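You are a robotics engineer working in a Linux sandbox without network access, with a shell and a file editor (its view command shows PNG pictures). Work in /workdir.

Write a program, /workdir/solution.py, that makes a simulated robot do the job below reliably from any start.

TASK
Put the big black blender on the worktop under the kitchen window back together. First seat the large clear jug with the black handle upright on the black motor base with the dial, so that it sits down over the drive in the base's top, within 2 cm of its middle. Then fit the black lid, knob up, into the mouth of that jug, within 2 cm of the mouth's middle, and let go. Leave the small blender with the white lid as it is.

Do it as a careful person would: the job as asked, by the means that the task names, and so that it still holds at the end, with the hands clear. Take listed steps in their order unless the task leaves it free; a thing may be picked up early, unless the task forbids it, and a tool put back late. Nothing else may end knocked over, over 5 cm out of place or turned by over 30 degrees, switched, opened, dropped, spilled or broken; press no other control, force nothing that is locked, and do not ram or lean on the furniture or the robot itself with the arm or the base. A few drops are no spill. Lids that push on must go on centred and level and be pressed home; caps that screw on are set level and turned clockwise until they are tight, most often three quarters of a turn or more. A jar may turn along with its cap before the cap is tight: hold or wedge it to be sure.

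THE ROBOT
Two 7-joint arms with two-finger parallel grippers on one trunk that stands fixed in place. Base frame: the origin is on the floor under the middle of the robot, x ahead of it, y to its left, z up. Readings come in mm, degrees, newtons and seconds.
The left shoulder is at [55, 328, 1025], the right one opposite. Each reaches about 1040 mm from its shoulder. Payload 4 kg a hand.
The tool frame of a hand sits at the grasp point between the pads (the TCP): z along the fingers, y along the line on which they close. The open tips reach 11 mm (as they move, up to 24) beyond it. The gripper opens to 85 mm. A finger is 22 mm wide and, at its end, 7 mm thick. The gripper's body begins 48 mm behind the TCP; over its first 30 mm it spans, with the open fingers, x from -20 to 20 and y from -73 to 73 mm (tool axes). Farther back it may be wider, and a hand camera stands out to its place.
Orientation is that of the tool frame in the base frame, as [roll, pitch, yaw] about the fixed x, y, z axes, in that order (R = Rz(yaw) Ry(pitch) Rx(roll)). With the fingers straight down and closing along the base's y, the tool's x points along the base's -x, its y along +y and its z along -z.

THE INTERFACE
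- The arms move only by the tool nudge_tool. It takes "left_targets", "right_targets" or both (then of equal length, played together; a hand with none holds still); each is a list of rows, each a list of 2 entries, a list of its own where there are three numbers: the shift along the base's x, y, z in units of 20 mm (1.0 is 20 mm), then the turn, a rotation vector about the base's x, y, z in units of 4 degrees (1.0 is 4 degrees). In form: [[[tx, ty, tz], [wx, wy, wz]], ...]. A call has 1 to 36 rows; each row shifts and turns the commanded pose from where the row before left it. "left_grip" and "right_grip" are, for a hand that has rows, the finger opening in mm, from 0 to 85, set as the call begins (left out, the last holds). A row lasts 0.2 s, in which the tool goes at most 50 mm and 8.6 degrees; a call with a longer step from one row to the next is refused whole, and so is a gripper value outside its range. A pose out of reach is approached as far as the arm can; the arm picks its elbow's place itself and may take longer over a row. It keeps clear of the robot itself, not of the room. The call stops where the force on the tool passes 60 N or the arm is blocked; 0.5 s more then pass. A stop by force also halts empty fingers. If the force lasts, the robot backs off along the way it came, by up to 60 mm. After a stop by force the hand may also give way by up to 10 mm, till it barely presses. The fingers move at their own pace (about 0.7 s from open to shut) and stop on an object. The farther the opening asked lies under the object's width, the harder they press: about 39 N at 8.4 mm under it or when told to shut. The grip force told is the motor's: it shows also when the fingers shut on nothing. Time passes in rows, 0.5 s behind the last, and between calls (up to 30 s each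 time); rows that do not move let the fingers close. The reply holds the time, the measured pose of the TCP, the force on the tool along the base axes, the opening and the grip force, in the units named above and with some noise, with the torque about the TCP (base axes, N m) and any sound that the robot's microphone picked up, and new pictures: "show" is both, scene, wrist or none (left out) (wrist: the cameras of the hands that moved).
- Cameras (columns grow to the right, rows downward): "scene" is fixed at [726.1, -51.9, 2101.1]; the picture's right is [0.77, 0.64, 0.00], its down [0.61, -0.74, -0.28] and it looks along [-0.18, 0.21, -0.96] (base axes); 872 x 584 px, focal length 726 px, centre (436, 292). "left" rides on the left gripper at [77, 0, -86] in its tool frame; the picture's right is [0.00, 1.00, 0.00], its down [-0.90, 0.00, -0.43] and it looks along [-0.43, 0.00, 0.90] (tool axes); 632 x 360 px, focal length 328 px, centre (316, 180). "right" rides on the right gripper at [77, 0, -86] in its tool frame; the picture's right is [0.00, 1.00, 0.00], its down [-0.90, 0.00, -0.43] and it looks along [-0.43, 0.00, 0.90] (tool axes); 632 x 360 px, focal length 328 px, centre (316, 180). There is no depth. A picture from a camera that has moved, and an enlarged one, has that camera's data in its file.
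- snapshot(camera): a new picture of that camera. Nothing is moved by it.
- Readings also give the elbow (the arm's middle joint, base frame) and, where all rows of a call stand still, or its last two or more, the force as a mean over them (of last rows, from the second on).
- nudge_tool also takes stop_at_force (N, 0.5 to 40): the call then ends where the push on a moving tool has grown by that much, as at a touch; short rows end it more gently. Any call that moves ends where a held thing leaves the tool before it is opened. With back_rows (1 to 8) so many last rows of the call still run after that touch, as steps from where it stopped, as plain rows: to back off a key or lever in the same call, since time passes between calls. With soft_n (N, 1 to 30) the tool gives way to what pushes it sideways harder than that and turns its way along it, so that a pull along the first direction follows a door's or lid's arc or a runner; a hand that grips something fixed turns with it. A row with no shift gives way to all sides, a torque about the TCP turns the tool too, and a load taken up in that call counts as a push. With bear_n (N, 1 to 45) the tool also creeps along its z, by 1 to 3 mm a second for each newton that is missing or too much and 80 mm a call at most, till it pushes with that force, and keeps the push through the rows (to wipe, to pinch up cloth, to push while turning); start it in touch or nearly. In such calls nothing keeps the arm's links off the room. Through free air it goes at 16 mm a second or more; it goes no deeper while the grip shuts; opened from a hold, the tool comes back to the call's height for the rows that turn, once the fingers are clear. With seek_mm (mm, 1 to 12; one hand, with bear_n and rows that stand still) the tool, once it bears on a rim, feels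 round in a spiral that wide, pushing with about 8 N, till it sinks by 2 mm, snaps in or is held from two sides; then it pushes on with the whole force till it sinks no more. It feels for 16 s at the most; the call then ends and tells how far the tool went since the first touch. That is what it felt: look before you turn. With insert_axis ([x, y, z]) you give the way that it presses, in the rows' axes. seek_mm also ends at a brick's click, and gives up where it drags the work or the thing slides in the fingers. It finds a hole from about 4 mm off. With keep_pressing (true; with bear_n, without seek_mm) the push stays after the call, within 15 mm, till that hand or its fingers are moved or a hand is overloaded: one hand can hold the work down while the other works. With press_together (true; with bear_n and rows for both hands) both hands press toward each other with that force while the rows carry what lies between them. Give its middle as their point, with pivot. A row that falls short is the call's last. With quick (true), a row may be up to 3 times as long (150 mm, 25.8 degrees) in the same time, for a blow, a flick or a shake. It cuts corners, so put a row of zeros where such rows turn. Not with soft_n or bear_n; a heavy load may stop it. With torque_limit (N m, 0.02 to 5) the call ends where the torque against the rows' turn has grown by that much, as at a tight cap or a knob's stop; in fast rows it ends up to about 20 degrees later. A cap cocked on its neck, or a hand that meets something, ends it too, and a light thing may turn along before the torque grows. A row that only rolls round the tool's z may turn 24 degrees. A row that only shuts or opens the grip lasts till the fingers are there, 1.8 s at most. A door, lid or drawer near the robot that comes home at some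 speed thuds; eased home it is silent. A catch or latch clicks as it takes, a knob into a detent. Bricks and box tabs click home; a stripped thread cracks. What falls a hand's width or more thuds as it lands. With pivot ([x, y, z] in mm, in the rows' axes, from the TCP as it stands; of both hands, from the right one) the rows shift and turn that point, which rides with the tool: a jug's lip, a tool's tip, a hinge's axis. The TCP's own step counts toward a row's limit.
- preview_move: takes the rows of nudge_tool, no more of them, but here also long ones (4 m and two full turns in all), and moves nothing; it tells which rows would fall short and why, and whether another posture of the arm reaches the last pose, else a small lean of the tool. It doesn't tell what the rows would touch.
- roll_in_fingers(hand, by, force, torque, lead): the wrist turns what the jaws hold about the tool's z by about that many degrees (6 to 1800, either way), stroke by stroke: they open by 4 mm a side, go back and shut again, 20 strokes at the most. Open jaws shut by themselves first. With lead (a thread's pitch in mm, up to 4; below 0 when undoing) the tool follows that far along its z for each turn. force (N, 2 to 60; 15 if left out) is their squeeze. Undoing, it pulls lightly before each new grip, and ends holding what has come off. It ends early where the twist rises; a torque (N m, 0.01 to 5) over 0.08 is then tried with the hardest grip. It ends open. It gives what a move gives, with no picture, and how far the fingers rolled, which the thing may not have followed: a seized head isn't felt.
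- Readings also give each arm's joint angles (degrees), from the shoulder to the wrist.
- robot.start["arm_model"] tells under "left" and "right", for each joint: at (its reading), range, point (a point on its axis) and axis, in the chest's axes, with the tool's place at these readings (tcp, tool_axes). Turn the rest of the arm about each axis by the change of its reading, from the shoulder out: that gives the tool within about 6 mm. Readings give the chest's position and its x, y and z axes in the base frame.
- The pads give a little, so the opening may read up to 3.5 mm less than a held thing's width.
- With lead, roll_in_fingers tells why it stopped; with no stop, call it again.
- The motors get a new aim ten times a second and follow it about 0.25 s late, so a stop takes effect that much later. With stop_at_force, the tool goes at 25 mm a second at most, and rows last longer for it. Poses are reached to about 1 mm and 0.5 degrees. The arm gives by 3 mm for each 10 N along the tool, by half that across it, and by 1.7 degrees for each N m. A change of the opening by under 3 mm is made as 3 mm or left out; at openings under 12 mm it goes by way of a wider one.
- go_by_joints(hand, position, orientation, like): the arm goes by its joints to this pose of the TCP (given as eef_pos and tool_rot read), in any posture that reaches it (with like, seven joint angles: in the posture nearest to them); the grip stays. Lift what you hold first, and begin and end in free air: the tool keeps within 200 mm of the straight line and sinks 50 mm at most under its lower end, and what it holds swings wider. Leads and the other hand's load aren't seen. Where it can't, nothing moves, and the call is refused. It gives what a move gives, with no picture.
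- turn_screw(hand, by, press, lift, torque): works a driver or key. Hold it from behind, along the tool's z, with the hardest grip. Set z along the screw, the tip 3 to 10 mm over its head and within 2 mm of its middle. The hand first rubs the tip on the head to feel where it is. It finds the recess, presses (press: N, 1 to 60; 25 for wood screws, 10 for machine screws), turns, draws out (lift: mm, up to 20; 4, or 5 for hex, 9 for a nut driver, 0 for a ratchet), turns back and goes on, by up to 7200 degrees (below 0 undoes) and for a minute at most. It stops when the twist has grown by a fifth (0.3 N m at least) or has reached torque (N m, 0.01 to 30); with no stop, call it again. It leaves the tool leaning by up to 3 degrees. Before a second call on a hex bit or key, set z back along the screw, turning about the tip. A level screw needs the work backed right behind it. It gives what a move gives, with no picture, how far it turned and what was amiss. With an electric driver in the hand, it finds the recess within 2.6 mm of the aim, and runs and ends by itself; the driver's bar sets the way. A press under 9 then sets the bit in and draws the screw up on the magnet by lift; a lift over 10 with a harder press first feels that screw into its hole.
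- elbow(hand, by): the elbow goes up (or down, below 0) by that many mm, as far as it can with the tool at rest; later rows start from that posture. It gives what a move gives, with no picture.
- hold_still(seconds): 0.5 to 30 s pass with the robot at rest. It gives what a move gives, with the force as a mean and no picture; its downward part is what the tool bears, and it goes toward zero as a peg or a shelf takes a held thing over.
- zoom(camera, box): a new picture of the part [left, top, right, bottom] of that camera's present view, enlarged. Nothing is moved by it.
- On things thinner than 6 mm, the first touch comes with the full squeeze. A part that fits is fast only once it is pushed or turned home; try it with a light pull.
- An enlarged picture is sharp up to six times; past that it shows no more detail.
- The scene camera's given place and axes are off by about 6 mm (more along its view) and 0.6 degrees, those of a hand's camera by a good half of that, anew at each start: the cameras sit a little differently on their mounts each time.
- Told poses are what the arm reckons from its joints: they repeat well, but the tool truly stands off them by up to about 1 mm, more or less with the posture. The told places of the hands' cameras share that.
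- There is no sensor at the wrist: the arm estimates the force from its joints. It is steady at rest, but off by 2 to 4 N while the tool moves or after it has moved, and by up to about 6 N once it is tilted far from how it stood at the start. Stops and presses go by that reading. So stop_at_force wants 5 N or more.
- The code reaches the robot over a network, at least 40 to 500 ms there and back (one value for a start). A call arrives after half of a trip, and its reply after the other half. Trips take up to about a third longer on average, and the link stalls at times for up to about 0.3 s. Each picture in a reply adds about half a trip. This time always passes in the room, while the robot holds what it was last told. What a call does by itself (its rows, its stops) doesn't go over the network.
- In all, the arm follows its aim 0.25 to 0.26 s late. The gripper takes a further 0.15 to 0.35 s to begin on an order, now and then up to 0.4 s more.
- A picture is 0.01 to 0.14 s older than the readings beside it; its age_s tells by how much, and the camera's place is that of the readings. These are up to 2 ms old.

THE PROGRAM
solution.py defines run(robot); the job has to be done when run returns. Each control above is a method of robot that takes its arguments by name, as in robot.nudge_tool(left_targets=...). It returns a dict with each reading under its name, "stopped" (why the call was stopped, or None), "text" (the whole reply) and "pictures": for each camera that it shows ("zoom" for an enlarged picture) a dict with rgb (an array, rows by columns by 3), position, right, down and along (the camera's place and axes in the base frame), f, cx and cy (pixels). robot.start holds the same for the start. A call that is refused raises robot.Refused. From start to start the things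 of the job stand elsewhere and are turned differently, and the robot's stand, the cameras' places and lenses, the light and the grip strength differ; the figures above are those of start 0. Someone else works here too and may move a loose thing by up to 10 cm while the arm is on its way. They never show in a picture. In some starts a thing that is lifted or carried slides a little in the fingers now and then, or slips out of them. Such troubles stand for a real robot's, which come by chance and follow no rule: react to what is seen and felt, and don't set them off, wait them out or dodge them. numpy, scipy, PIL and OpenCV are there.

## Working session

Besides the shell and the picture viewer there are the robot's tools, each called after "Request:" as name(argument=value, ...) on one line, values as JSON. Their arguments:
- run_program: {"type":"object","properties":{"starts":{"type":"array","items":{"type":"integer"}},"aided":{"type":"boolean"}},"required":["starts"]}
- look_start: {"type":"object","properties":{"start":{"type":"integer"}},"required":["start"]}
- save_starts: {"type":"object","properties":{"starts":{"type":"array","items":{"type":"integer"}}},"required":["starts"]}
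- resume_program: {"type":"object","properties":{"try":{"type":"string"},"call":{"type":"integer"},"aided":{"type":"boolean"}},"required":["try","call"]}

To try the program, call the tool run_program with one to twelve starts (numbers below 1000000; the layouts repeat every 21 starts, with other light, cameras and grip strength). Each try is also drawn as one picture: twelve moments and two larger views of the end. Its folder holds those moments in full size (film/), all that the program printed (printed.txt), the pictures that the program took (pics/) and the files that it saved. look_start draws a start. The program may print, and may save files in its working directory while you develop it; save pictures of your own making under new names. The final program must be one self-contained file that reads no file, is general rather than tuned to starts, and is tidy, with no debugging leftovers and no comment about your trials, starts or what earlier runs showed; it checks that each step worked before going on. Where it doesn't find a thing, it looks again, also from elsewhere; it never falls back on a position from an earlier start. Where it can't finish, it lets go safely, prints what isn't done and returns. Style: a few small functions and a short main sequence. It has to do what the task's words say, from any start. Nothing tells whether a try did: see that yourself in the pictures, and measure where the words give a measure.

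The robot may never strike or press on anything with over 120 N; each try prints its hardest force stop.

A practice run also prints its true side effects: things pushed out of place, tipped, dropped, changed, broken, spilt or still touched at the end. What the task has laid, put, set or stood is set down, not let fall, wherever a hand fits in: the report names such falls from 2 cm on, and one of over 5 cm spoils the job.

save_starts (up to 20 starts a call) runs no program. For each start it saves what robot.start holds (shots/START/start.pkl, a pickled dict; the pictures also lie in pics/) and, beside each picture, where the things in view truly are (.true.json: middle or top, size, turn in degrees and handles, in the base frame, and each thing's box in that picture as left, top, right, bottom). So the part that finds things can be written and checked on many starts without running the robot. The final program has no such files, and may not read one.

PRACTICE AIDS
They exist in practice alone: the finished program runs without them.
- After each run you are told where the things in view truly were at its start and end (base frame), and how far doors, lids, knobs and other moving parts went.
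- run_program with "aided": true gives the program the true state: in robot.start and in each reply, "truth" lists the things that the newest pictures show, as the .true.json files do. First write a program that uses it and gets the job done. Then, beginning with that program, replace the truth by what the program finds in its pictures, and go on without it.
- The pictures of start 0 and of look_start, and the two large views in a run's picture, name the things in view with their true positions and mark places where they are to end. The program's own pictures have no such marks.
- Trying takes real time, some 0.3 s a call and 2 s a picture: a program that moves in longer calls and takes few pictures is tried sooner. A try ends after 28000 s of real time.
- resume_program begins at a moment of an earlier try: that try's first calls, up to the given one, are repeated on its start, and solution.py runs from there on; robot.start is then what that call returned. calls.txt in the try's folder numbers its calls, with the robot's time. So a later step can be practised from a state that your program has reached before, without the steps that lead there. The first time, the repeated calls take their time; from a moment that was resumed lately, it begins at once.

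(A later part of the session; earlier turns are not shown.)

View /workdir/v/m0.png

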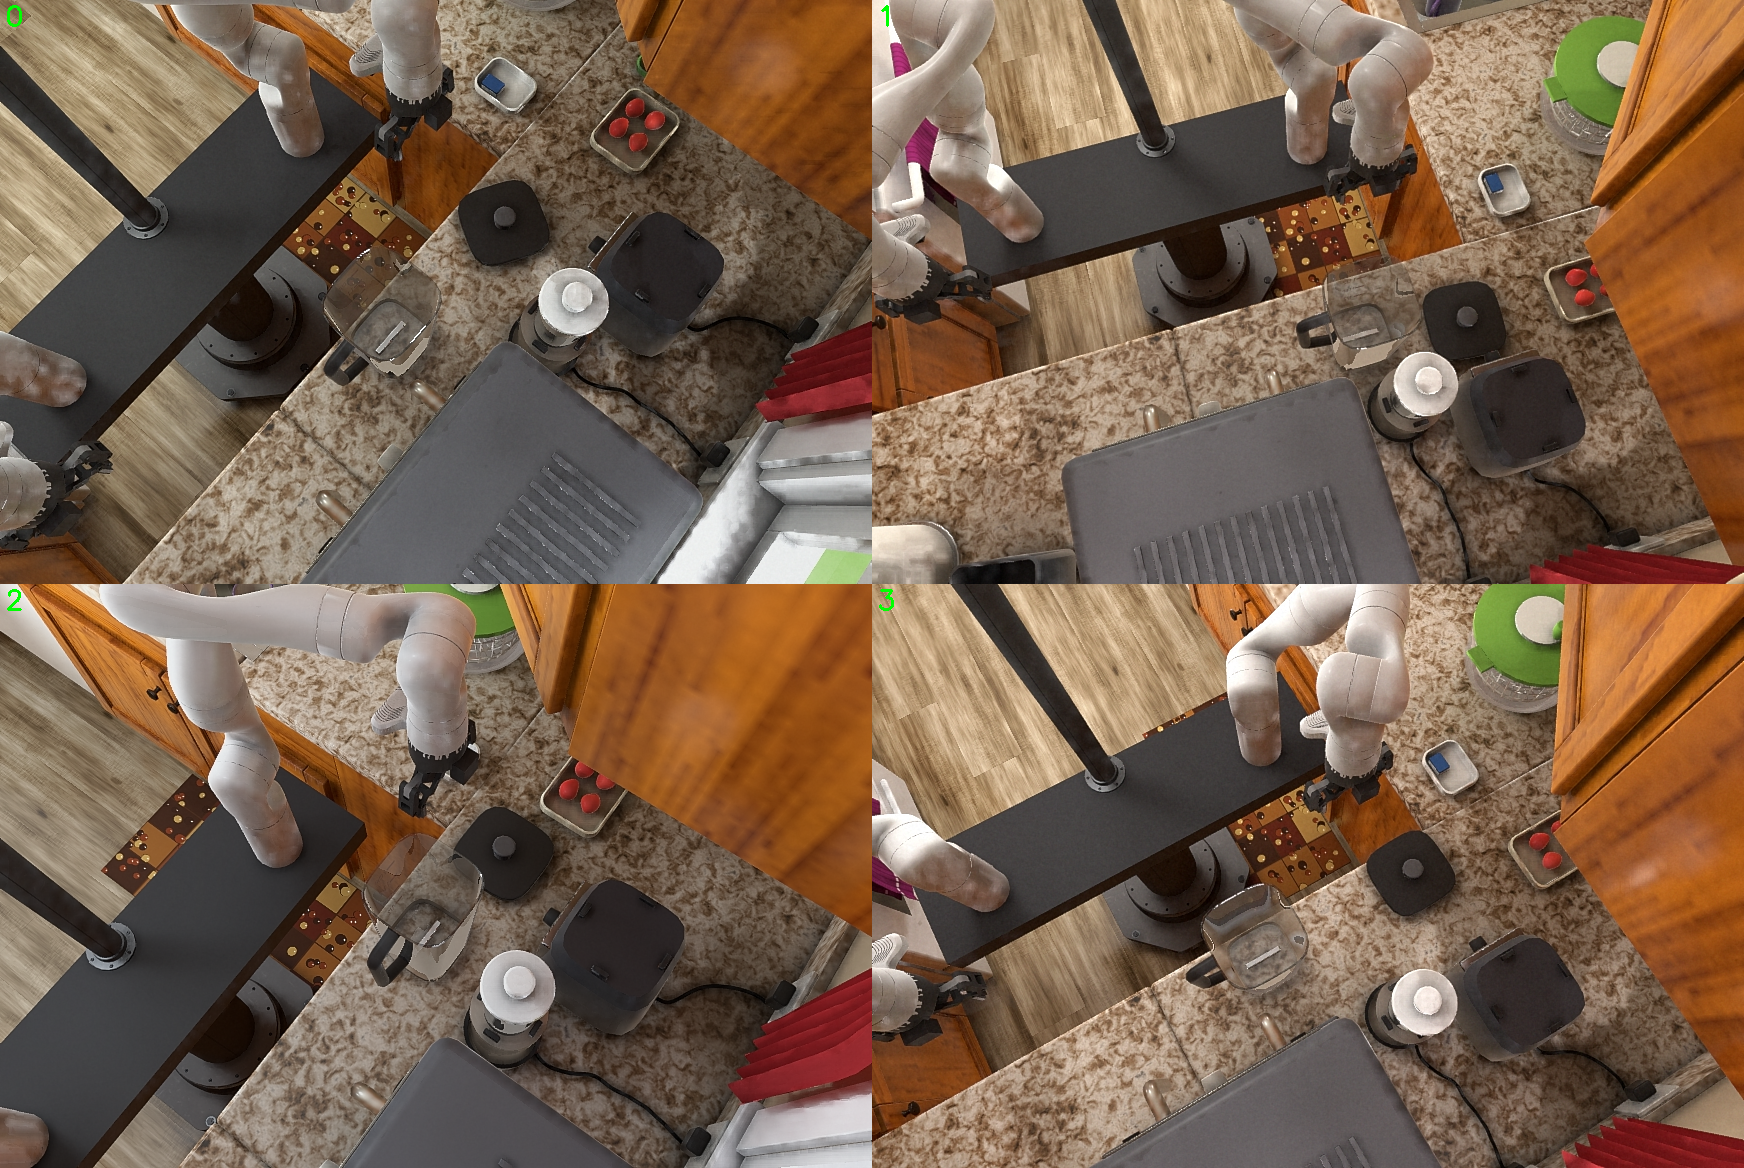

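View /workdir/v/m1.png

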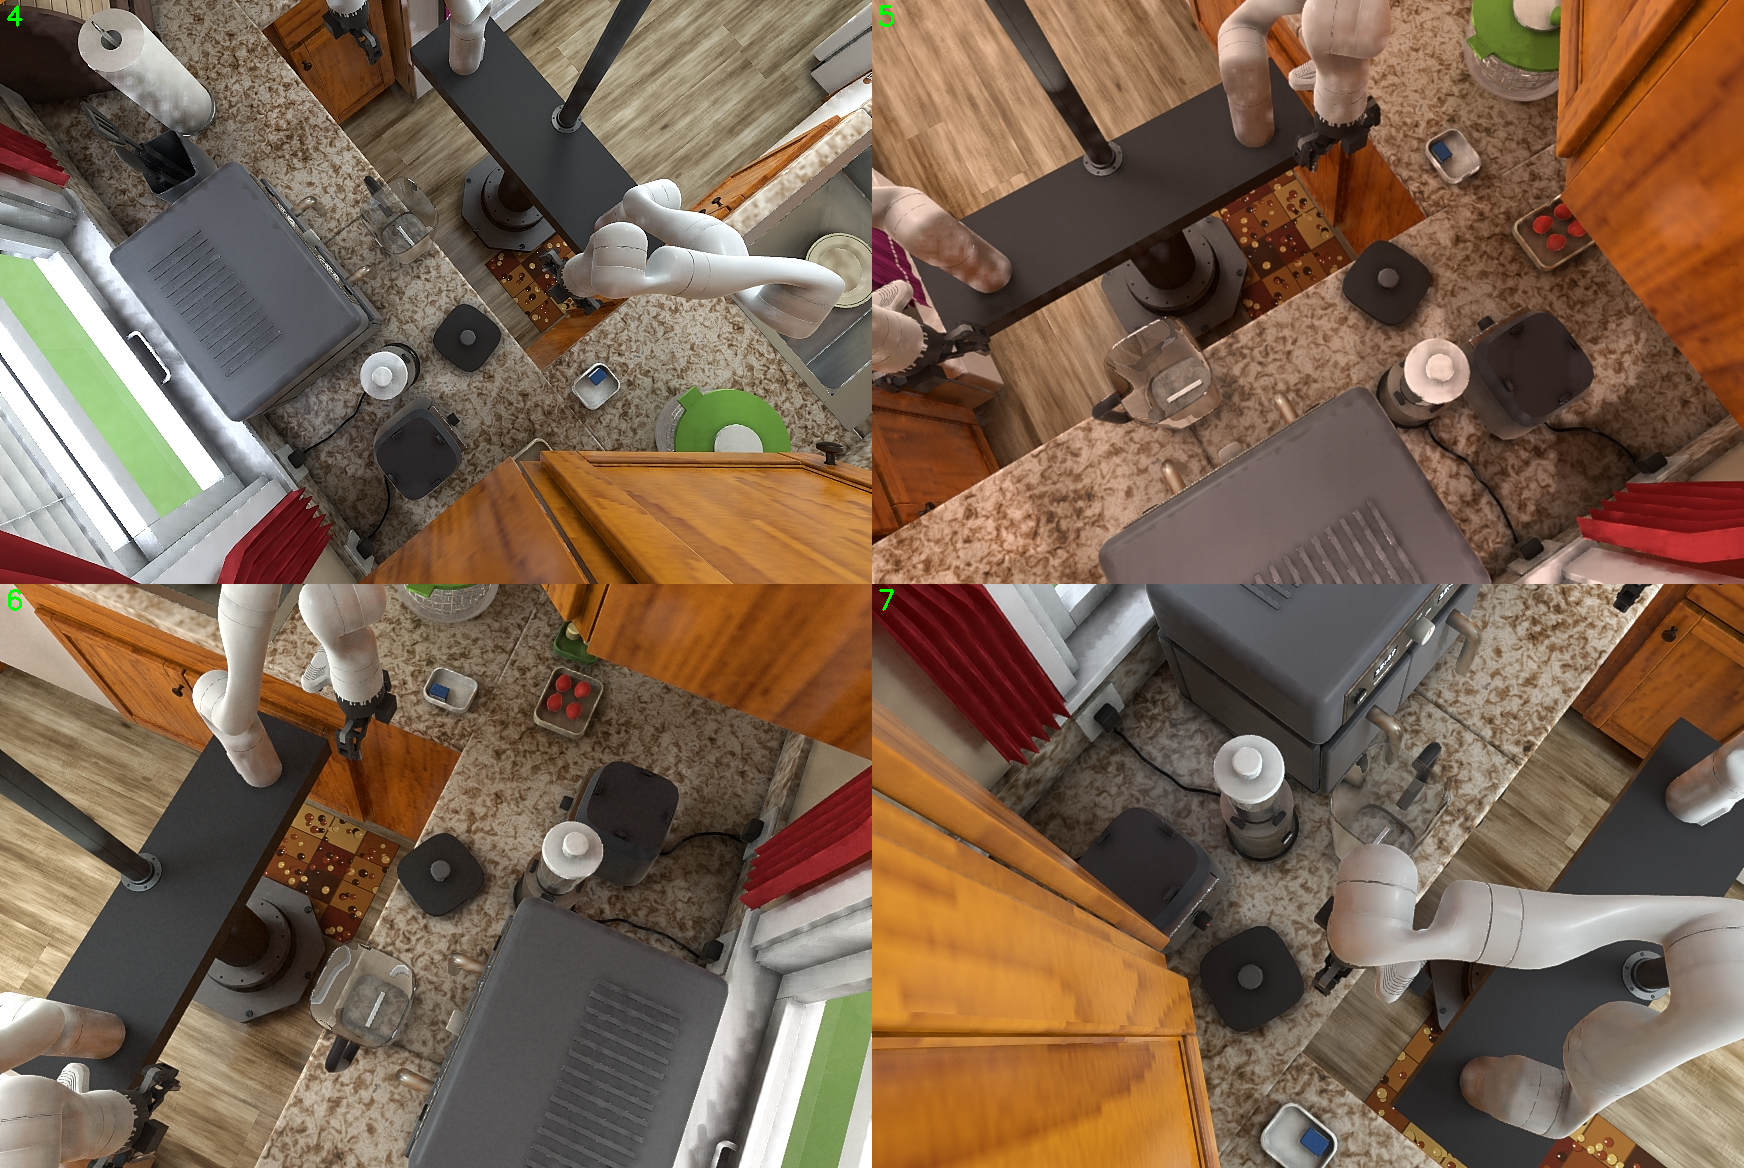

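View /workdir/v/m3.png

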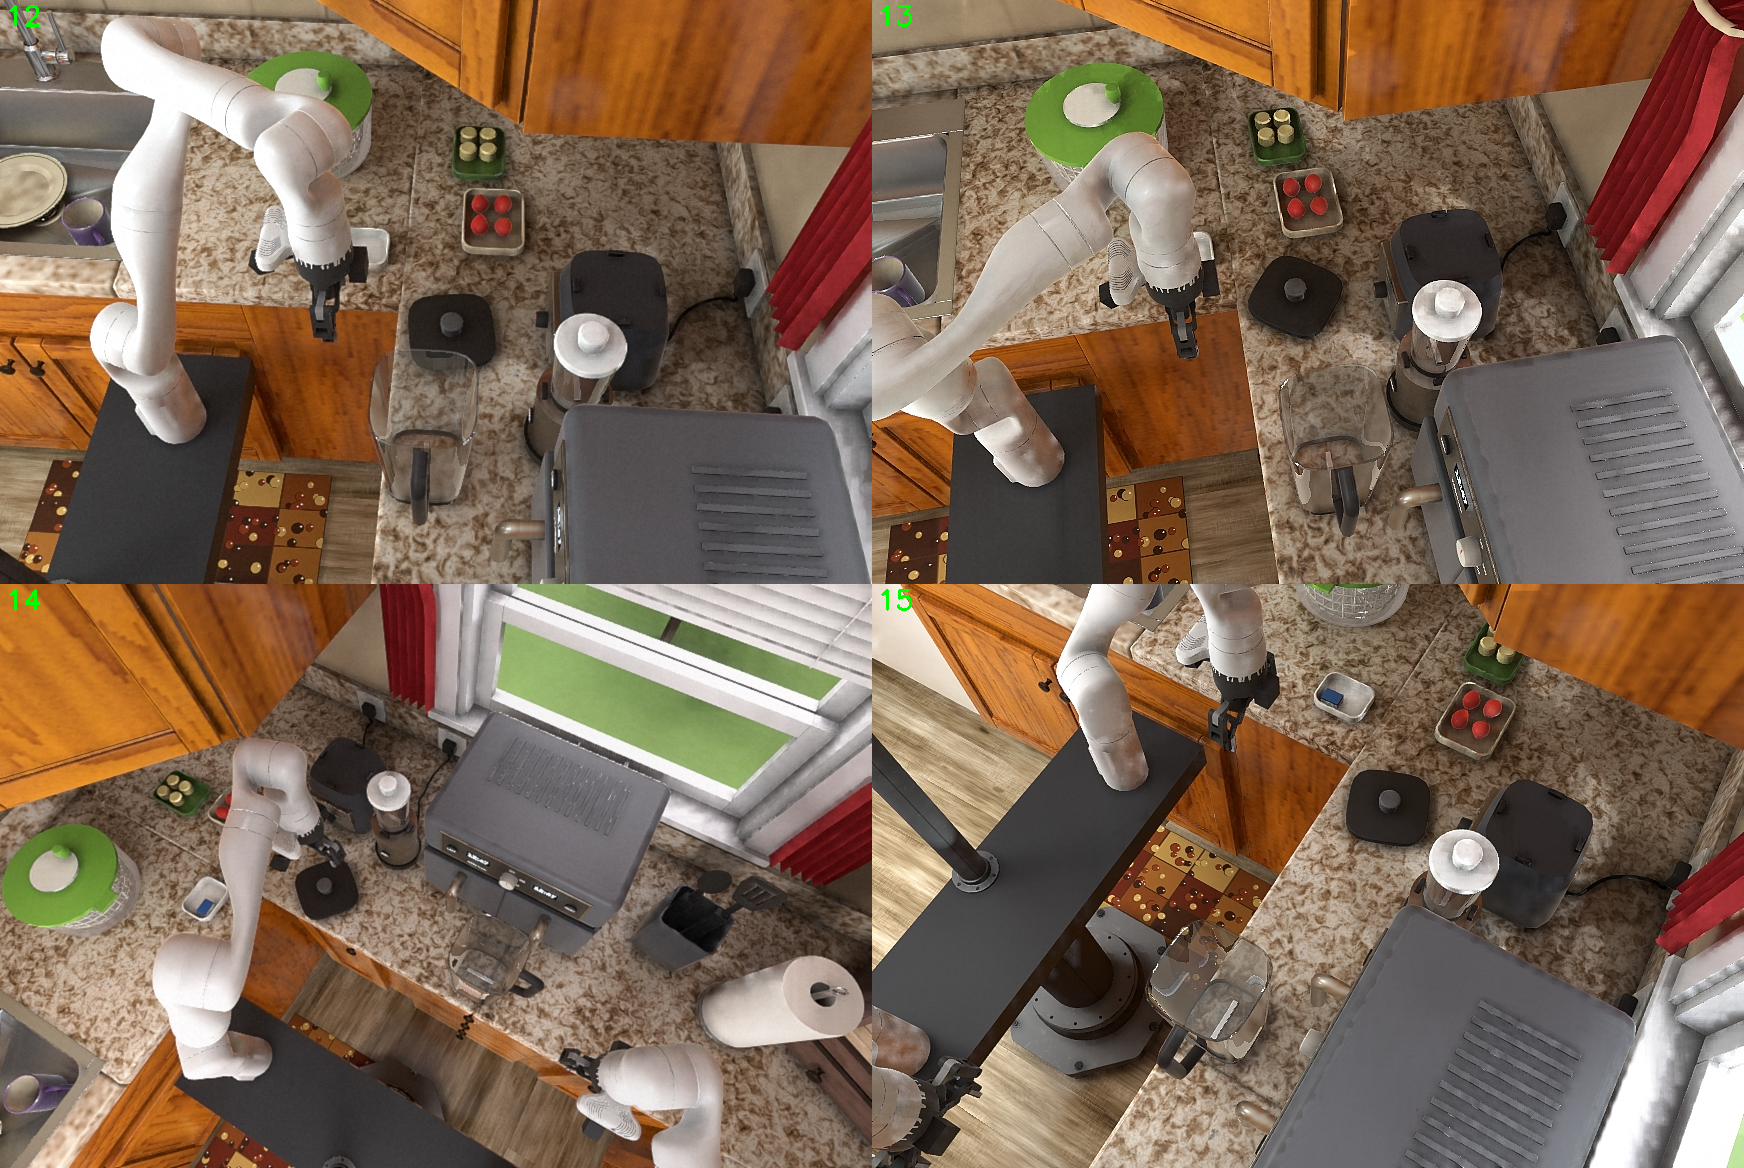

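```bash
cd /workdir; cat > lib.py <<'E'
import numpy as np, cv2, pickle
from scipy.spatial.transform import Rotation as Rot

def pose(r, hand):
    return np.array(r[hand+'_eef_pos'],float), Rot.from_euler('xyz', r[hand+'_tool_rot'], degrees=True).as_matrix()

def tool(az, down, roll=0.0):
    """fingers point along azimuth az, `down` degrees below level; camera on top (roll 0) or underneath (roll 180)."""
    a, d = np.radians([az, down])
    z = np.array([np.cos(a)*np.cos(d), np.sin(a)*np.cos(d), -np.sin(d)])
    y = np.array([np.sin(a), -np.cos(a), 0.0])
    R = np.column_stack([np.cross(y, z), y, z])
    return R @ Rot.from_euler('z', roll, degrees=True).as_matrix()

class Arm:
    def __init__(s, robot, hand):
        s.robot, s.hand, s.r = robot, hand, robot.start
        s.p, s.R = pose(s.r, hand)
    def rows(s, p, R, step=40, turn=7):
        dp = np.array(p,float)-s.p; w = Rot.from_matrix(R@s.R.T).as_rotvec(degrees=True)
        n = int(max(1, np.ceil(np.linalg.norm(dp)/step), np.ceil(np.linalg.norm(w)/turn)))
        return [[(dp/n/20).tolist(), (w/n/4).tolist()]]*n
    def go(s, p, R=None, step=40, turn=7, grip=None, **kw):
        R = s.R if R is None else R
        rows = s.rows(p,R,step,turn)
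        if grip is not None: kw[s.hand+'_grip']=grip
        for i in range(0,len(rows),36):
            s.r = s.robot.nudge_tool(**{s.hand+'_targets': rows[i:i+36]}, **kw)
            if s.r['stopped']: print('STOP', s.r['stopped']); break
        s.p, s.R = pose(s.r, s.hand)
        e=np.linalg.norm(s.p-p); a=np.degrees(Rot.from_matrix(R@s.R.T).magnitude())
        print(s.hand,'at',s.p,'err %.1f %.1f'%(e,a),s.r[s.hand+'_joint angles'],'F',s.r[s.hand+'_force'],'T',s.r[s.hand+'_wrist_torque'],'w',s.r[s.hand+'_grip_width'])
        return s.r
    def joints(s,p,R,like=None):
        kw={} if like is None else {'like':list(map(float,like))}
        s.r=s.robot.go_by_joints(hand=s.hand,position=list(map(float,p)),orientation=Rot.from_matrix(R).as_euler('xyz',degrees=True).tolist(),**kw)
        s.p, s.R = pose(s.r, s.hand)
        print(s.hand,'J at',s.p,s.r[s.hand+'_joint angles'],s.r['stopped'])
        return s.r

def project(c, P):
    d = np.asarray(P,float)-c['position']
    z = d@np.array(c['along'])
    return np.stack([c['cx']+c['f']*(d@np.array(c['right']))/z, c['cy']+c['f']*(d@np.array(c['down']))/z],-1)

def zoom_at(robot, cam, c, P, half):
    u,v = project(c,P); h,w=c['rgb'].shape[:2]
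    box=[int(max(0,u-half*1.3)),int(max(0,v-half)),int(min(w,u+half*1.3)),int(min(h,v+half))]
    return robot.zoom(camera=cam, box=box)
E
cat > ex1.py <<'E'
def run(robot):
    T={t['name']:t for t in robot.start['truth']['things']} if isinstance(robot.start['truth'],dict) else {t['name']:t for t in robot.start['truth']}
    print(type(robot.start['truth']))
    sc=robot.start['pictures']['scene']
    jug=np.array(T['jug blender jug mouth']['top']); base=np.array(T['jug blender base']['top']); lid=np.array(T['blender lid']['centre'])
    r=zoom_at(robot,'scene',sc,jug-[0,20,100],80); print({k:v for k,v in r['pictures']['zoom'].items() if k!='rgb'}, r['pictures']['zoom']['rgb'].shape, r['text'])
    zoom_at(robot,'scene',sc,base,70)
    zoom_at(robot,'scene',sc,lid,55)
    L=Arm(robot,'left'); Rr=Arm(robot,'right')
    r=L.go([400,335,1330],show='wrist'); print(r['text'])
    r=L.go([600,400,1300],tool(0,50,180),show='wrist')
    r=L.go([680,425,1250],tool(0,60,180),show='wrist')
    zoom_at(robot,'left',r['pictures']['left'],base,110)
    r=L.go([450,380,1100],tool(0,60,180),show='wrist')
    r=L.go([400,335,1300],tool(0,90,180))
    r=L.go([440,120,1290],tool(0,90,180),show='wrist')
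    r=Rr.go([400,-335,1200],tool(0,90,180))
    r=Rr.go([400,-150,1100],tool(50,50,180),show='wrist')
    r=Rr.go([350,-30,1050],tool(10,60,180),show='wrist')
E
cat lib.py ex1.py > solution.py; python3 -c "
from lib import *
print(tool(0,90,180).round(2))"
```

```text
[[-1. -0.  0.]
 [-0.  1.  0.]
 [-0. -0. -1.]]
```

Request:
run_program(starts=[0], aided=true)

```text
start 0: the program ran to its end; ended at 18 s after 13 calls; force stops 0; side effects: none; picture: runs/003_start0/film.png
truly, at the start (base frame, mm): blender jug middle [513.0, 74.0, 1043.0], turned -90.0 degrees; jug blender base top [780.0, 425.0, 1080.0], turned -90.0 degrees; blender lid middle [529.0, 376.0, 946.0], turned -122.0 degrees; jug blender jug mouth top [513.0, 101.0, 1152.0], turned -90.0 degrees; dishwasher tablet middle [351.0, 572.0, 937.0], turned 1.0 degrees; dishwasher tablet dish middle [368.0, 586.0, 935.0], turned 0.0 degrees; jug blender paddle middle [513.0, 101.0, 943.0], turned to 0.0 degrees (shut 0.0, open 360.0); air fryer right start button middle [664.0, -170.0, 1189.0], slid to -0.0 (shut 0.0, open 2.0); blender cup middle [710.0, 250.0, 1138.0], turned -90.0 degrees; jug blender speed dial middle [678.0, 425.0, 985.0], turned to 0.0 degrees (shut 0.0, open 120.0); cup lid middle [710.0, 250.0, 1213.0], turned -90.0 degrees; personal blender middle [710.0, 250.0, 1004.0], turned -90.0 degrees; air fryer left start button middle [664.0, 80.0, 1189.0], slid to -0.0 (shut 0.0, open 2.0); air fryer heat dial middle [657.0, -45.0, 1189.0], turned to 0.0 degrees (shut 0.0, open 210.0); strawberry middle [576.0, 644.0, 944.0], turned -88.0 degrees; strawberry middle [617.0, 643.0, 944.0], turned -93.0 degrees
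truly, at the end (base frame, mm): blender jug middle [513.0, 74.0, 1043.0], turned -90.0 degrees; jug blender base top [780.0, 425.0, 1080.0], turned -90.0 degrees; blender lid middle [529.0, 376.0, 946.0], turned -122.0 degrees; jug blender jug mouth top [513.0, 101.0, 1152.0], turned -90.0 degrees; jug blender paddle middle [513.0, 101.0, 943.0], turned to 0.0 degrees (shut 0.0, open 360.0); cup lid middle [710.0, 250.0, 1213.0], turned -90.0 degrees; air fryer heat dial middle [657.0, -45.0, 1189.0], turned to 0.0 degrees (shut 0.0, open 210.0); blender cup middle [710.0, 250.0, 1138.0], turned -90.0 degrees; air fryer left start button middle [664.0, 80.0, 1189.0], slid to -0.0 (shut 0.0, open 2.0); personal blender paddle middle [710.0, 250.0, 1093.0], turned to 0.0 degrees (shut 0.0, open 360.0); air fryer right start button middle [664.0, -170.0, 1189.0], slid to -0.0 (shut 0.0, open 2.0); personal blender mix button middle [658.0, 250.0, 1000.0], slid to -0.0 (shut 0.0, open 2.0); air fryer left basket middle [751.0, 51.0, 1002.0], slid to 0.0 (shut 0.0, open 200.0); personal blender middle [710.0, 250.0, 1004.0], turned -90.0 degrees; air fryer right basket middle [751.0, -141.0, 1002.0], slid to 0.0 (shut 0.0, open 200.0); jug blender speed dial middle [678.0, 425.0, 985.0], turned to 0.0 degrees (shut 0.0, open 120.0)
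truly, parts that move: jug blender paddle turns from 0 (shut) to 360 (open) degrees: 0 at the start, 0 to 0 on the way, 0 at the end; air fryer right start button slides from 0 (shut) to 2 (open) mm: -0 at the start, -0 to -0 on the way, -0 at the end; jug blender speed dial turns from 0 (shut) to 120 (open) degrees: 0 at the start, 0 to 0 on the way, 0 at the end; air fryer left start button slides from 0 (shut) to 2 (open) mm: -0 at the start, -0 to -0 on the way, -0 at the end; air fryer heat dial turns from 0 (shut) to 210 (open) degrees: 0 at the start, 0 to 0 on the way, 0 at the end; personal blender mix button slides from 0 (shut) to 2 (open) mm: -0 at the start, -0 to -0 on the way, -0 at the end; air fryer right basket slides from 0 (shut) to 200 (open) mm: 0 at the start, 0 to 0 on the way, 0 at the end; personal blender paddle turns from 0 (shut) to 360 (open) degrees: 0 at the start, 0 to 0 on the way, 0 at the end
<class 'list'>
{'position': array([ 726.1,  -51.9, 2101.1]), 'right': array([0.7692, 0.639 , 0.    ]), 'down': array([ 0.614 , -0.7391, -0.2771]), 'along': array([-0.1771,  0.2131, -0.9608]), 'f': 2650.6, 'cx': 633.1, 'cy': 142.3, 'age_s': 0.114} (584, 872, 3) 3.65 times; it has an f, cx and cy of its own
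left at [ 392.3  335.3 1270.6] err 59.9 0.0 [-141.6, -11.8, -118.9, 56.1, -11.7, 117.5, -163.4] F [1.3, 2.8, 1.0] T [-0.39, 0.21, 0.0] w 85.1
clock: 3.0
left_eef_pos: [392.3, 335.3, 1270.6]
left_tool_rot: [-180.0, 0.1, 180.0]
left_force: [1.3, 2.8, 1.0]
left_wrist_torque: [-0.39, 0.21, 0.0]
left_grip_width: 85.1
left_gripper_force: 0.0
left_joint angles: [-141.6, -11.8, -118.9, 56.1, -11.7, 117.5, -163.4]
left_elbow: [122.0, 262.0, 1436.0]
left hand out of reach, approached as far as the arm can: row 5 (row 5: joint 6 at its end (1 is at the shoulder); short by 27.0 mm and 0.0 degrees)
right_eef_pos: [372.9, -335.7, 1128.9]
right_tool_rot: [-179.9, -0.1, 179.9]
right_force: [0.8, -0.2, 0.1]
right_wrist_torque: [0.04, 0.15, 0.01]
right_grip_width: 85.1
right_gripper_force: 0.1
right_joint angles: [-70.3, 25.2, -101.7, 89.9, 24.8, 95.2, 149.7]
right_elbow: [105.9, -498.1, 1408.0]
left joints allow a turn about the tool's z of: [340.0, -10.0]
chest position: [0.1, -0.2, 1025.0]
chest axes: [[1.0, 0.0, 0.0], [0.0, 1.0, 0.0], [0.0, 0.0, 1.0]]
left at [ 599.8  400.5 1299.4] err 0.8 0.4 [-150.2, -12.5, -118.0, 64.2, -29.7, 74.0, -152.8] F [3.6, 0.4, 0.0] T [-0.26, 0.2, -0.16] w 85.1
left at [ 679.8  424.9 1252.7] err 2.7 1.8 [-169.9, -30.6, -121.2, 44.5, -43.8, 87.7, -152.7] F [2.1, 2.8, 3.5] T [-0.34, 0.47, -0.37] w 85.1
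left at [ 450.   379.3 1098. ] err 2.1 1.2 [-134.3, 11.7, -129.3, 110.7, 7.0, 47.8, -175.8] F [3.5, 2.9, 0.7] T [-0.22, 0.56, -0.2] w 85.1
left at [ 404.4  338.7 1283. ] err 17.9 2.2 [-153.9, -10.4, -135.4, 52.7, -9.0, 117.4, -166.2] F [-0.5, 1.8, 0.4] T [-0.25, 0.0, -0.1] w 85.1
left at [ 410.3  302.1 1283.4] err 184.6 2.2 [-159.0, -10.0, -151.3, 51.6, -5.7, 117.3, -175.2] F [1.3, 1.9, 0.1] T [-0.35, 0.23, 0.0] w 85.1
right at [ 399.8 -335.1 1200. ] err 0.2 0.1 [-57.8, 24.6, -93.9, 72.0, 25.9, 108.1, 152.0] F [-0.9, -1.0, -0.3] T [0.03, -0.01, 0.16] w 85.1
right at [ 399.6 -150.  1100.7] err 0.8 0.3 [-67.8, 41.9, -125.2, 118.9, 47.1, 50.7, 158.4] F [-0.7, -1.0, 0.0] T [0.13, -0.12, 0.01] w 85.1
right at [ 350.3  -29.4 1048.7] err 1.5 0.2 [-66.1, -6.5, -120.2, 110.3, 21.2, 46.5, 122.5] F [0.2, -1.0, -0.2] T [0.13, 0.06, 0.3] w 85.1
```

```bash
cd /workdir; ls -R runs/003_start0; cat runs/003_start0/calls.txt; cat > cat.py <<'E'
import sys,cv2,numpy as np
out=sys.argv[1]; cols=int(sys.argv[2]); ims=[cv2.imread(f) for f in sys.argv[3:]]
H=max(i.shape[0] for i in ims); W=max(i.shape[1] for i in ims)
o=[]
for i,f in zip(ims,sys.argv[3:]):
    c=np.zeros((H,W,3),np.uint8); c[:i.shape[0],:i.shape[1]]=i; cv2.putText(c,f.split('/')[-1],(5,15),0,0.5,(0,255,0),1); o.append(c)
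while len(o)%cols:o.append(o[0]*0)
cv2.imwrite(out,np.vstack([np.hstack(o[i:i+cols]) for i in range(0,len(o),cols)]))
E
python3 cat.py v/a.png 2 runs/003_start0/pics/*zoom*.png; python3 cat.py v/b.png 3 runs/003_start0/pics/*left.png runs/003_start0/pics/*right.png
```

```text
runs/003_start0:
calls.txt
film
film.png
pics
printed.txt
solution.py

runs/003_start0/film:
00_0s.png
01_0s.png
02_5s.png
03_5s.png
04_5s.png
05_11s.png
06_11s.png
07_18s.png
08_18s.png
09_18s.png
10_18s.png
11_18s.png

runs/003_start0/pics:
000_left.json
000_left.png
000_right.json
000_right.png
000_scene.json
000_scene.png
001_zoom.json
001_zoom.png
002_zoom.json
002_zoom.png
003_zoom.json
003_zoom.png
004_left.json
004_left.png
005_left.json
005_left.png
007_left.json
007_left.png
008_zoom.json
008_zoom.png
009_left.json
009_left.png
012_left.json
012_left.png
014_right.json
014_right.png
015_right.json
015_right.png
1 0.1 s zoom
2 0.3 s zoom
3 0.4 s zoom
4 3.0 s nudge_tool
5 5.0 s nudge_tool
6 6.4 s nudge_tool
7 6.5 s zoom
8 9.1 s nudge_tool
9 11.4 s nudge_tool
10 12.6 s nudge_tool
11 13.6 s nudge_tool
12 16.2 s nudge_tool
13 18.0 s nudge_tool
```

View /workdir/v/a.png

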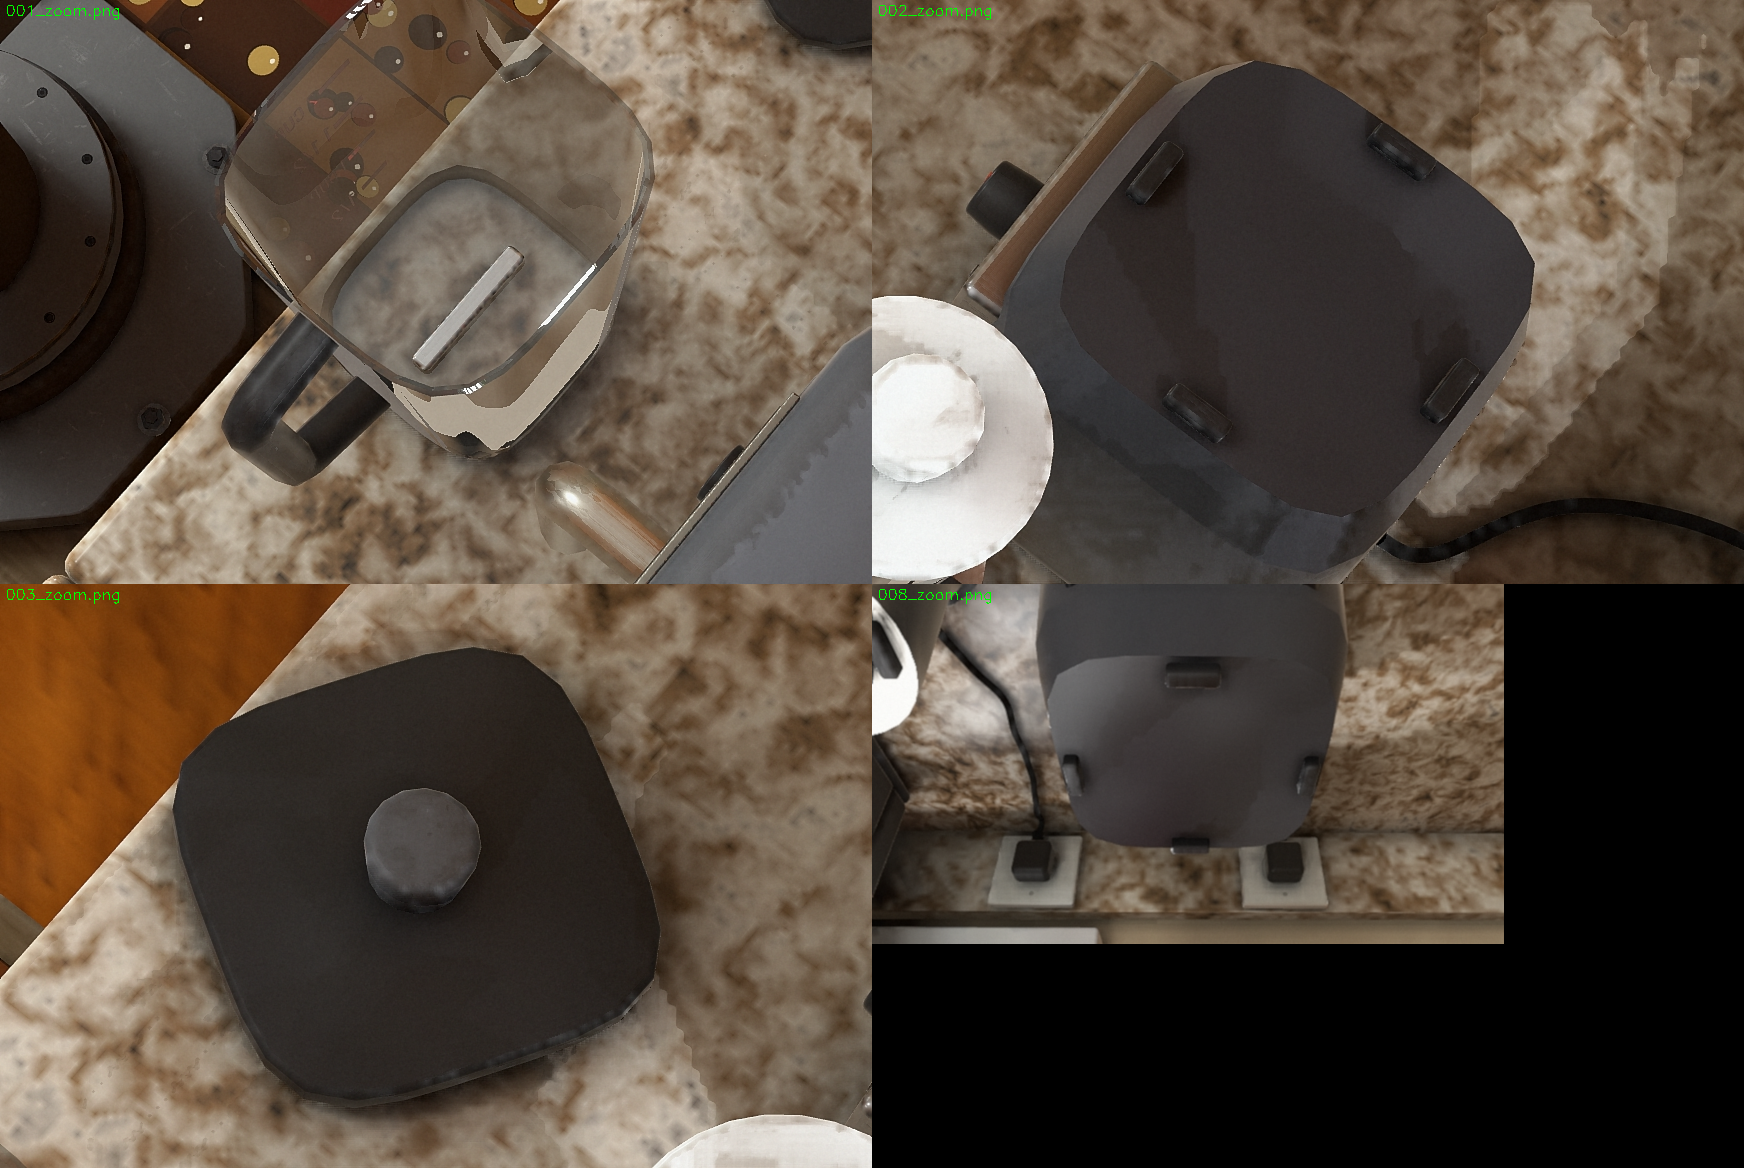

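View /workdir/v/b.png

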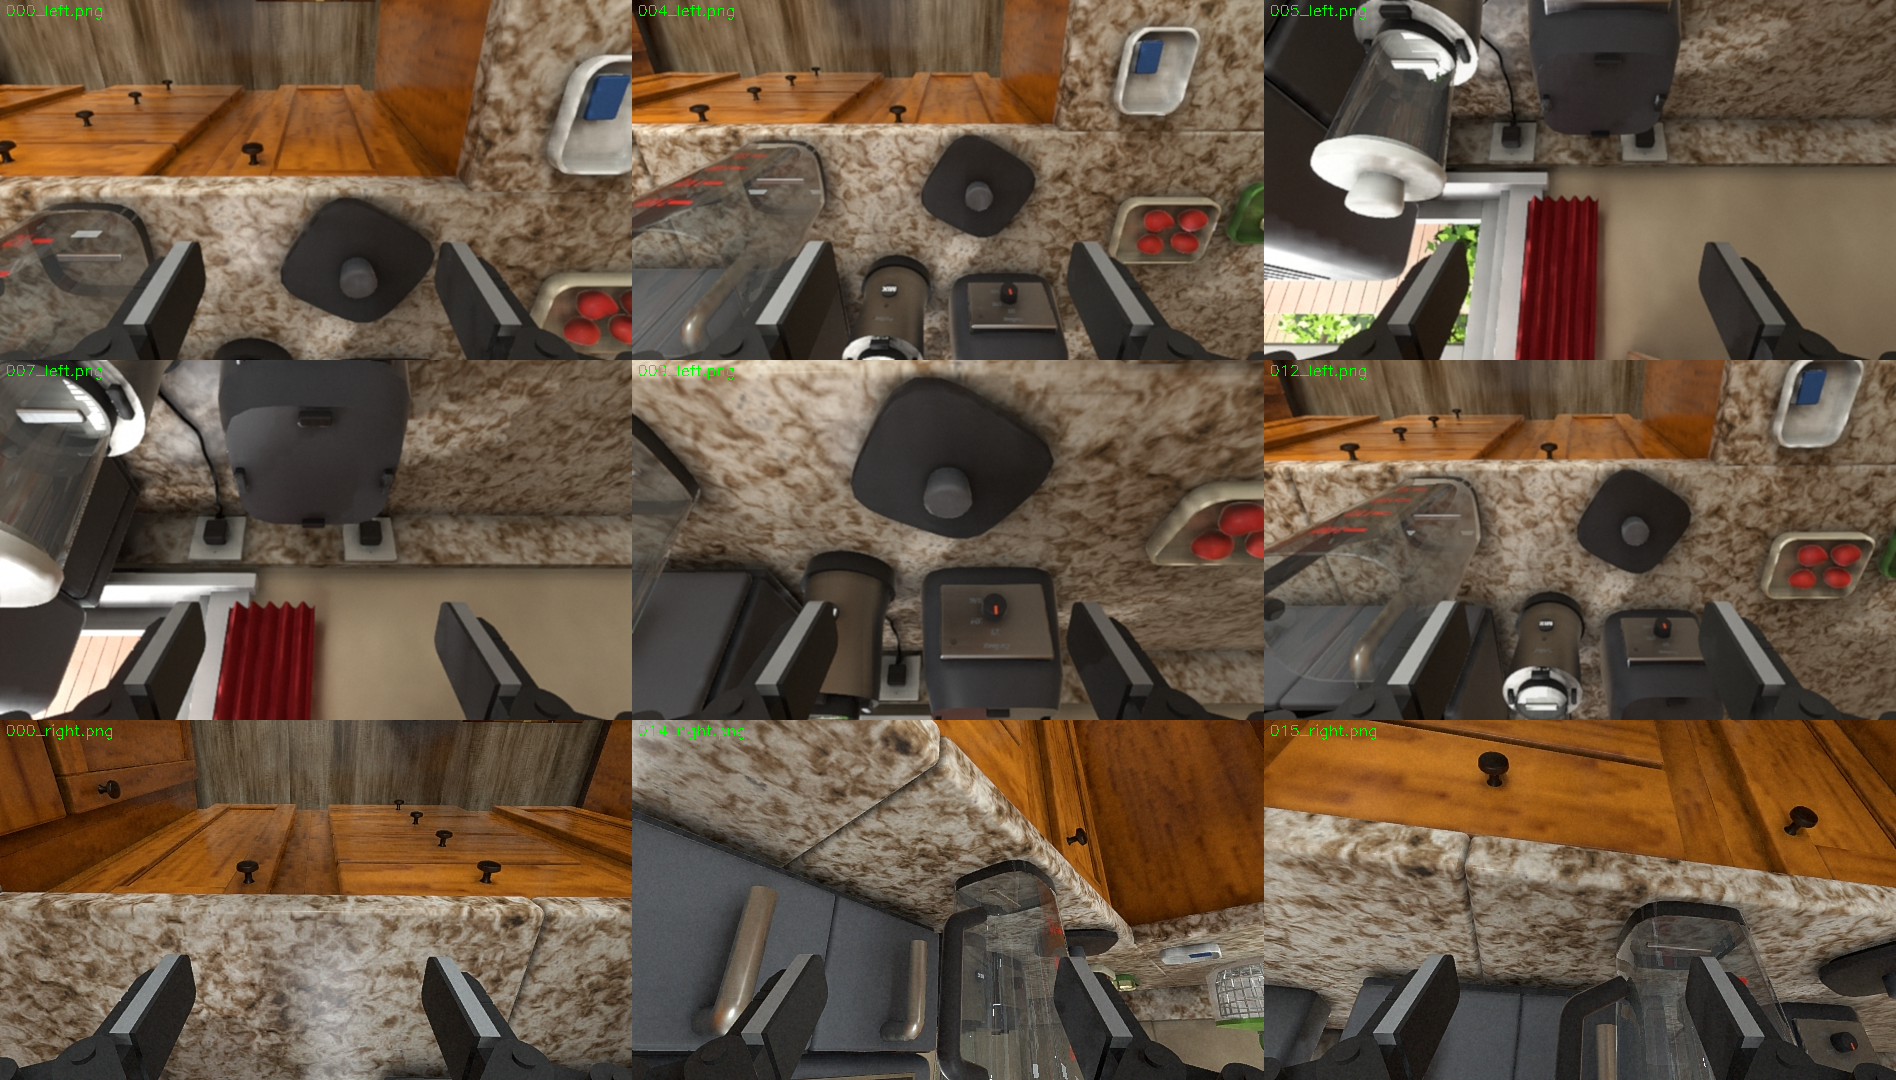

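```bash
cd /workdir; cat > kin.py <<'E'
import numpy as np, pickle
from scipy.spatial.transform import Rotation as Rot
from lib import tool
def rotm(a,t):
    K=np.array([[0,-a[2],a[1]],[a[2],0,-a[0]],[-a[1],a[0],0]])
    return np.eye(3)+np.sin(t)*K+(1-np.cos(t))*K@K
class Kin:
    def __init__(s,start,hand):
        m=start['arm_model'][hand]; c=np.array(start['chest position'])
        s.q0=np.array(m['at']); s.lim=np.array(m['range']); s.P=np.array(m['point'])+c
        s.A=np.array(m['axis']); s.A/=np.linalg.norm(s.A,axis=1)[:,None]
        s.tcp=np.array(m['tcp'])+c; s.R0=Rot.from_matrix(np.array(m['tool_axes']).T).as_matrix()
    def fk(s,q):
        R=np.eye(3); t=np.zeros(3); P=[];A=[]
        for i in range(7):
            P.append(R@s.P[i]+t); A.append(R@s.A[i])
            Ri=rotm(s.A[i],np.radians(q[i]-s.q0[i]))
            t=t+R@(s.P[i]-Ri@s.P[i]); R=R@Ri
        return R@s.tcp+t, R@s.R0, np.array(P), np.array(A)
    def ik(s,p,R,q,it=60,margin=3):
        q=np.array(q,float)
        for k in range(it):
            pp,RR,P,A=s.fk(q)
            e=np.r_[(p-pp)/300,Rot.from_matrix(R@RR.T).as_rotvec()]
            n=np.linalg.norm(e)
            if n<1e-3: return q,True
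            J=np.vstack([np.cross(A,pp-P).T/300,A.T])
            e*=min(1,0.4/n)
            w=np.ones(7)
            for _ in range(3):
                Jw=J*w
                dq=np.degrees(Jw.T@np.linalg.solve(Jw@Jw.T+1e-3*np.eye(6),e))
                bad=((q+dq<s.lim[:,0]+margin)&(dq<0))|((q+dq>s.lim[:,1]-margin)&(dq>0))
                if not bad.any(): break
                w[bad]=0
            q=np.clip(q+dq,s.lim[:,0]+margin,s.lim[:,1]-margin)
        return q,False
    def any(s,p,R,n=12,rng=np.random.default_rng(0)):
        out=[]
        for k in range(n):
            q,ok=s.ik(np.array(p,float),R,s.q0 if k==0 else rng.uniform(s.lim[:,0],s.lim[:,1]))
            if ok: out.append(q)
        return out
if __name__=='__main__':
    st=pickle.load(open('shots/0/start.pkl','rb'))
    K=Kin(st,'left')
    print(K.fk([-134.3, 11.7, -129.3, 110.7, 7.0, 47.8, -175.8])[:2])
    print(K.fk([0]*7))
    K=Kin(st,'right')
    print(K.fk([0]*7))
E
python3 kin.py
cat > ex2.py <<'E'
def run(robot):
    T={t['name']:t for t in robot.start['truth']}
    jug=np.array(T['jug blender jug mouth']['top']); base=np.array(T['jug blender base']['top']); lid=np.array(T['blender lid']['centre'])
    L=Arm(robot,'left'); Rr=Arm(robot,'right')
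    def look(A,cam,R):
        return A.go(np.array(cam)-R@[77,0,-86],R,show='wrist')['pictures'][A.hand]
    Rr.go([400,-250,1150],tool(30,50,180))
    c=look(Rr,[330,-150,1060],tool(45,35,180))
    zoom_at(robot,'right',c,jug-[0,60,100],150)
    c=look(Rr,[250,0,1040],tool(0,40,180))
    zoom_at(robot,'right',c,jug-[0,100,100],130)
    c=look(Rr,[330,-250,1060],tool(45,35,180))
    c=look(Rr,[513,-300,1040],tool(90,40,180))
    zoom_at(robot,'right',c,jug-[0,100,100],130)
    c=look(Rr,[330,-300,1100],tool(45,50,180))
    c=look(L,[300,376,1000],tool(0,60,180))
    zoom_at(robot,'left',c,lid,80)
    c=look(L,[330,376,955],tool(0,50,180))
    zoom_at(robot,'left',c,lid,90)
    c=look(L,[400,425,1130],tool(0,50,180))
    c=look(L,[520,425,1110],tool(0,45,180))
    zoom_at(robot,'left',c,base,80)
    c=look(L,[400,425,1200],tool(0,25,180))
    c=look(L,[400,400,1300],tool(25,10,180))
E
cat lib.py ex2.py > solution.py
```

```text
(array([ 450.07476623,  378.94914505, 1097.72406146]), array([[-0.87286279,  0.01507629,  0.48773277],
       [ 0.01176898,  0.99988228, -0.00984516],
       [-0.48782378, -0.00285336, -0.87293747]]))
(array([  60.25984731,  328.41730064, 2069.62996972]), array([[-9.99999999e-01, -2.78468839e-05, -2.07277243e-05],
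       [ 2.78461189e-05, -9.99999999e-01,  3.69064025e-05],
       [-2.07287520e-05,  3.69058253e-05,  9.99999999e-01]]), array([[  60.1       ,  329.8       ,  896.6       ],
       [  60.0676348 ,  335.17577459, 1025.        ],
       [  60.07702173,  341.5933304 , 1235.36716685],
       [  60.0931064 ,  335.21635008, 1445.74854403],
       [  60.08094947,  328.86513235, 1654.1709082 ],
       [  60.13595418,  328.69101612, 1760.1296108 ],
       [  60.19068472,  328.48310825, 1927.52986104]]), array([[ 0.00000000e+00,  0.00000000e+00, -1.00000000e+00],
       [ 1.14399647e-04,  9.99999993e-01,  0.00000000e+00],
       [-8.88812782e-05, -3.86964775e-06,  9.99999996e-01],
       [ 3.46944826e-05,  9.99999998e-01, -4.45827096e-05],
       [ 8.26268973e-06,  3.87029585e-05,  9.99999999e-01],
       [ 5.78016041e-05,  9.99999998e-01, -1.46357031e-06],
       [-2.07277243e-05,  3.69064025e-05,  9.99999999e-01]]))
(array([  60.09677109, -328.89078622, 2069.72983196]), array([[-9.99999999e-01,  1.92668505e-05, -3.05399896e-05],
       [-1.92640792e-05, -9.99999996e-01, -9.07399887e-05],
       [-3.05417377e-05, -9.07394003e-05,  9.99999995e-01]]), array([[  60.1       , -330.2       ,  896.6       ],
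       [  60.08018078, -335.6082906 , 1025.        ],
       [  60.06557312, -341.93159353, 1235.37895719],
       [  60.0061746 , -335.54646959, 1445.7913776 ],
       [  60.04475405, -329.29348521, 1654.26477806],
       [  59.95521878, -329.07207865, 1760.22893691],
       [  60.03121421, -328.86496769, 1927.72956775]]), array([[ 0.00000000e+00,  0.00000000e+00,  1.00000000e+00],
       [ 8.12443031e-05,  9.99999997e-01,  0.00000000e+00],
       [ 1.24536142e-04,  2.43492004e-05, -9.99999992e-01],
       [ 9.34756526e-05,  9.99999992e-01,  8.93313710e-05],
       [ 2.86238649e-05,  5.74990469e-05, -9.99999998e-01],
       [ 4.00400710e-05,  9.99999998e-01,  4.93803067e-05],
       [ 2.97900113e-05,  8.97899787e-05, -9.99999996e-01]]))
```

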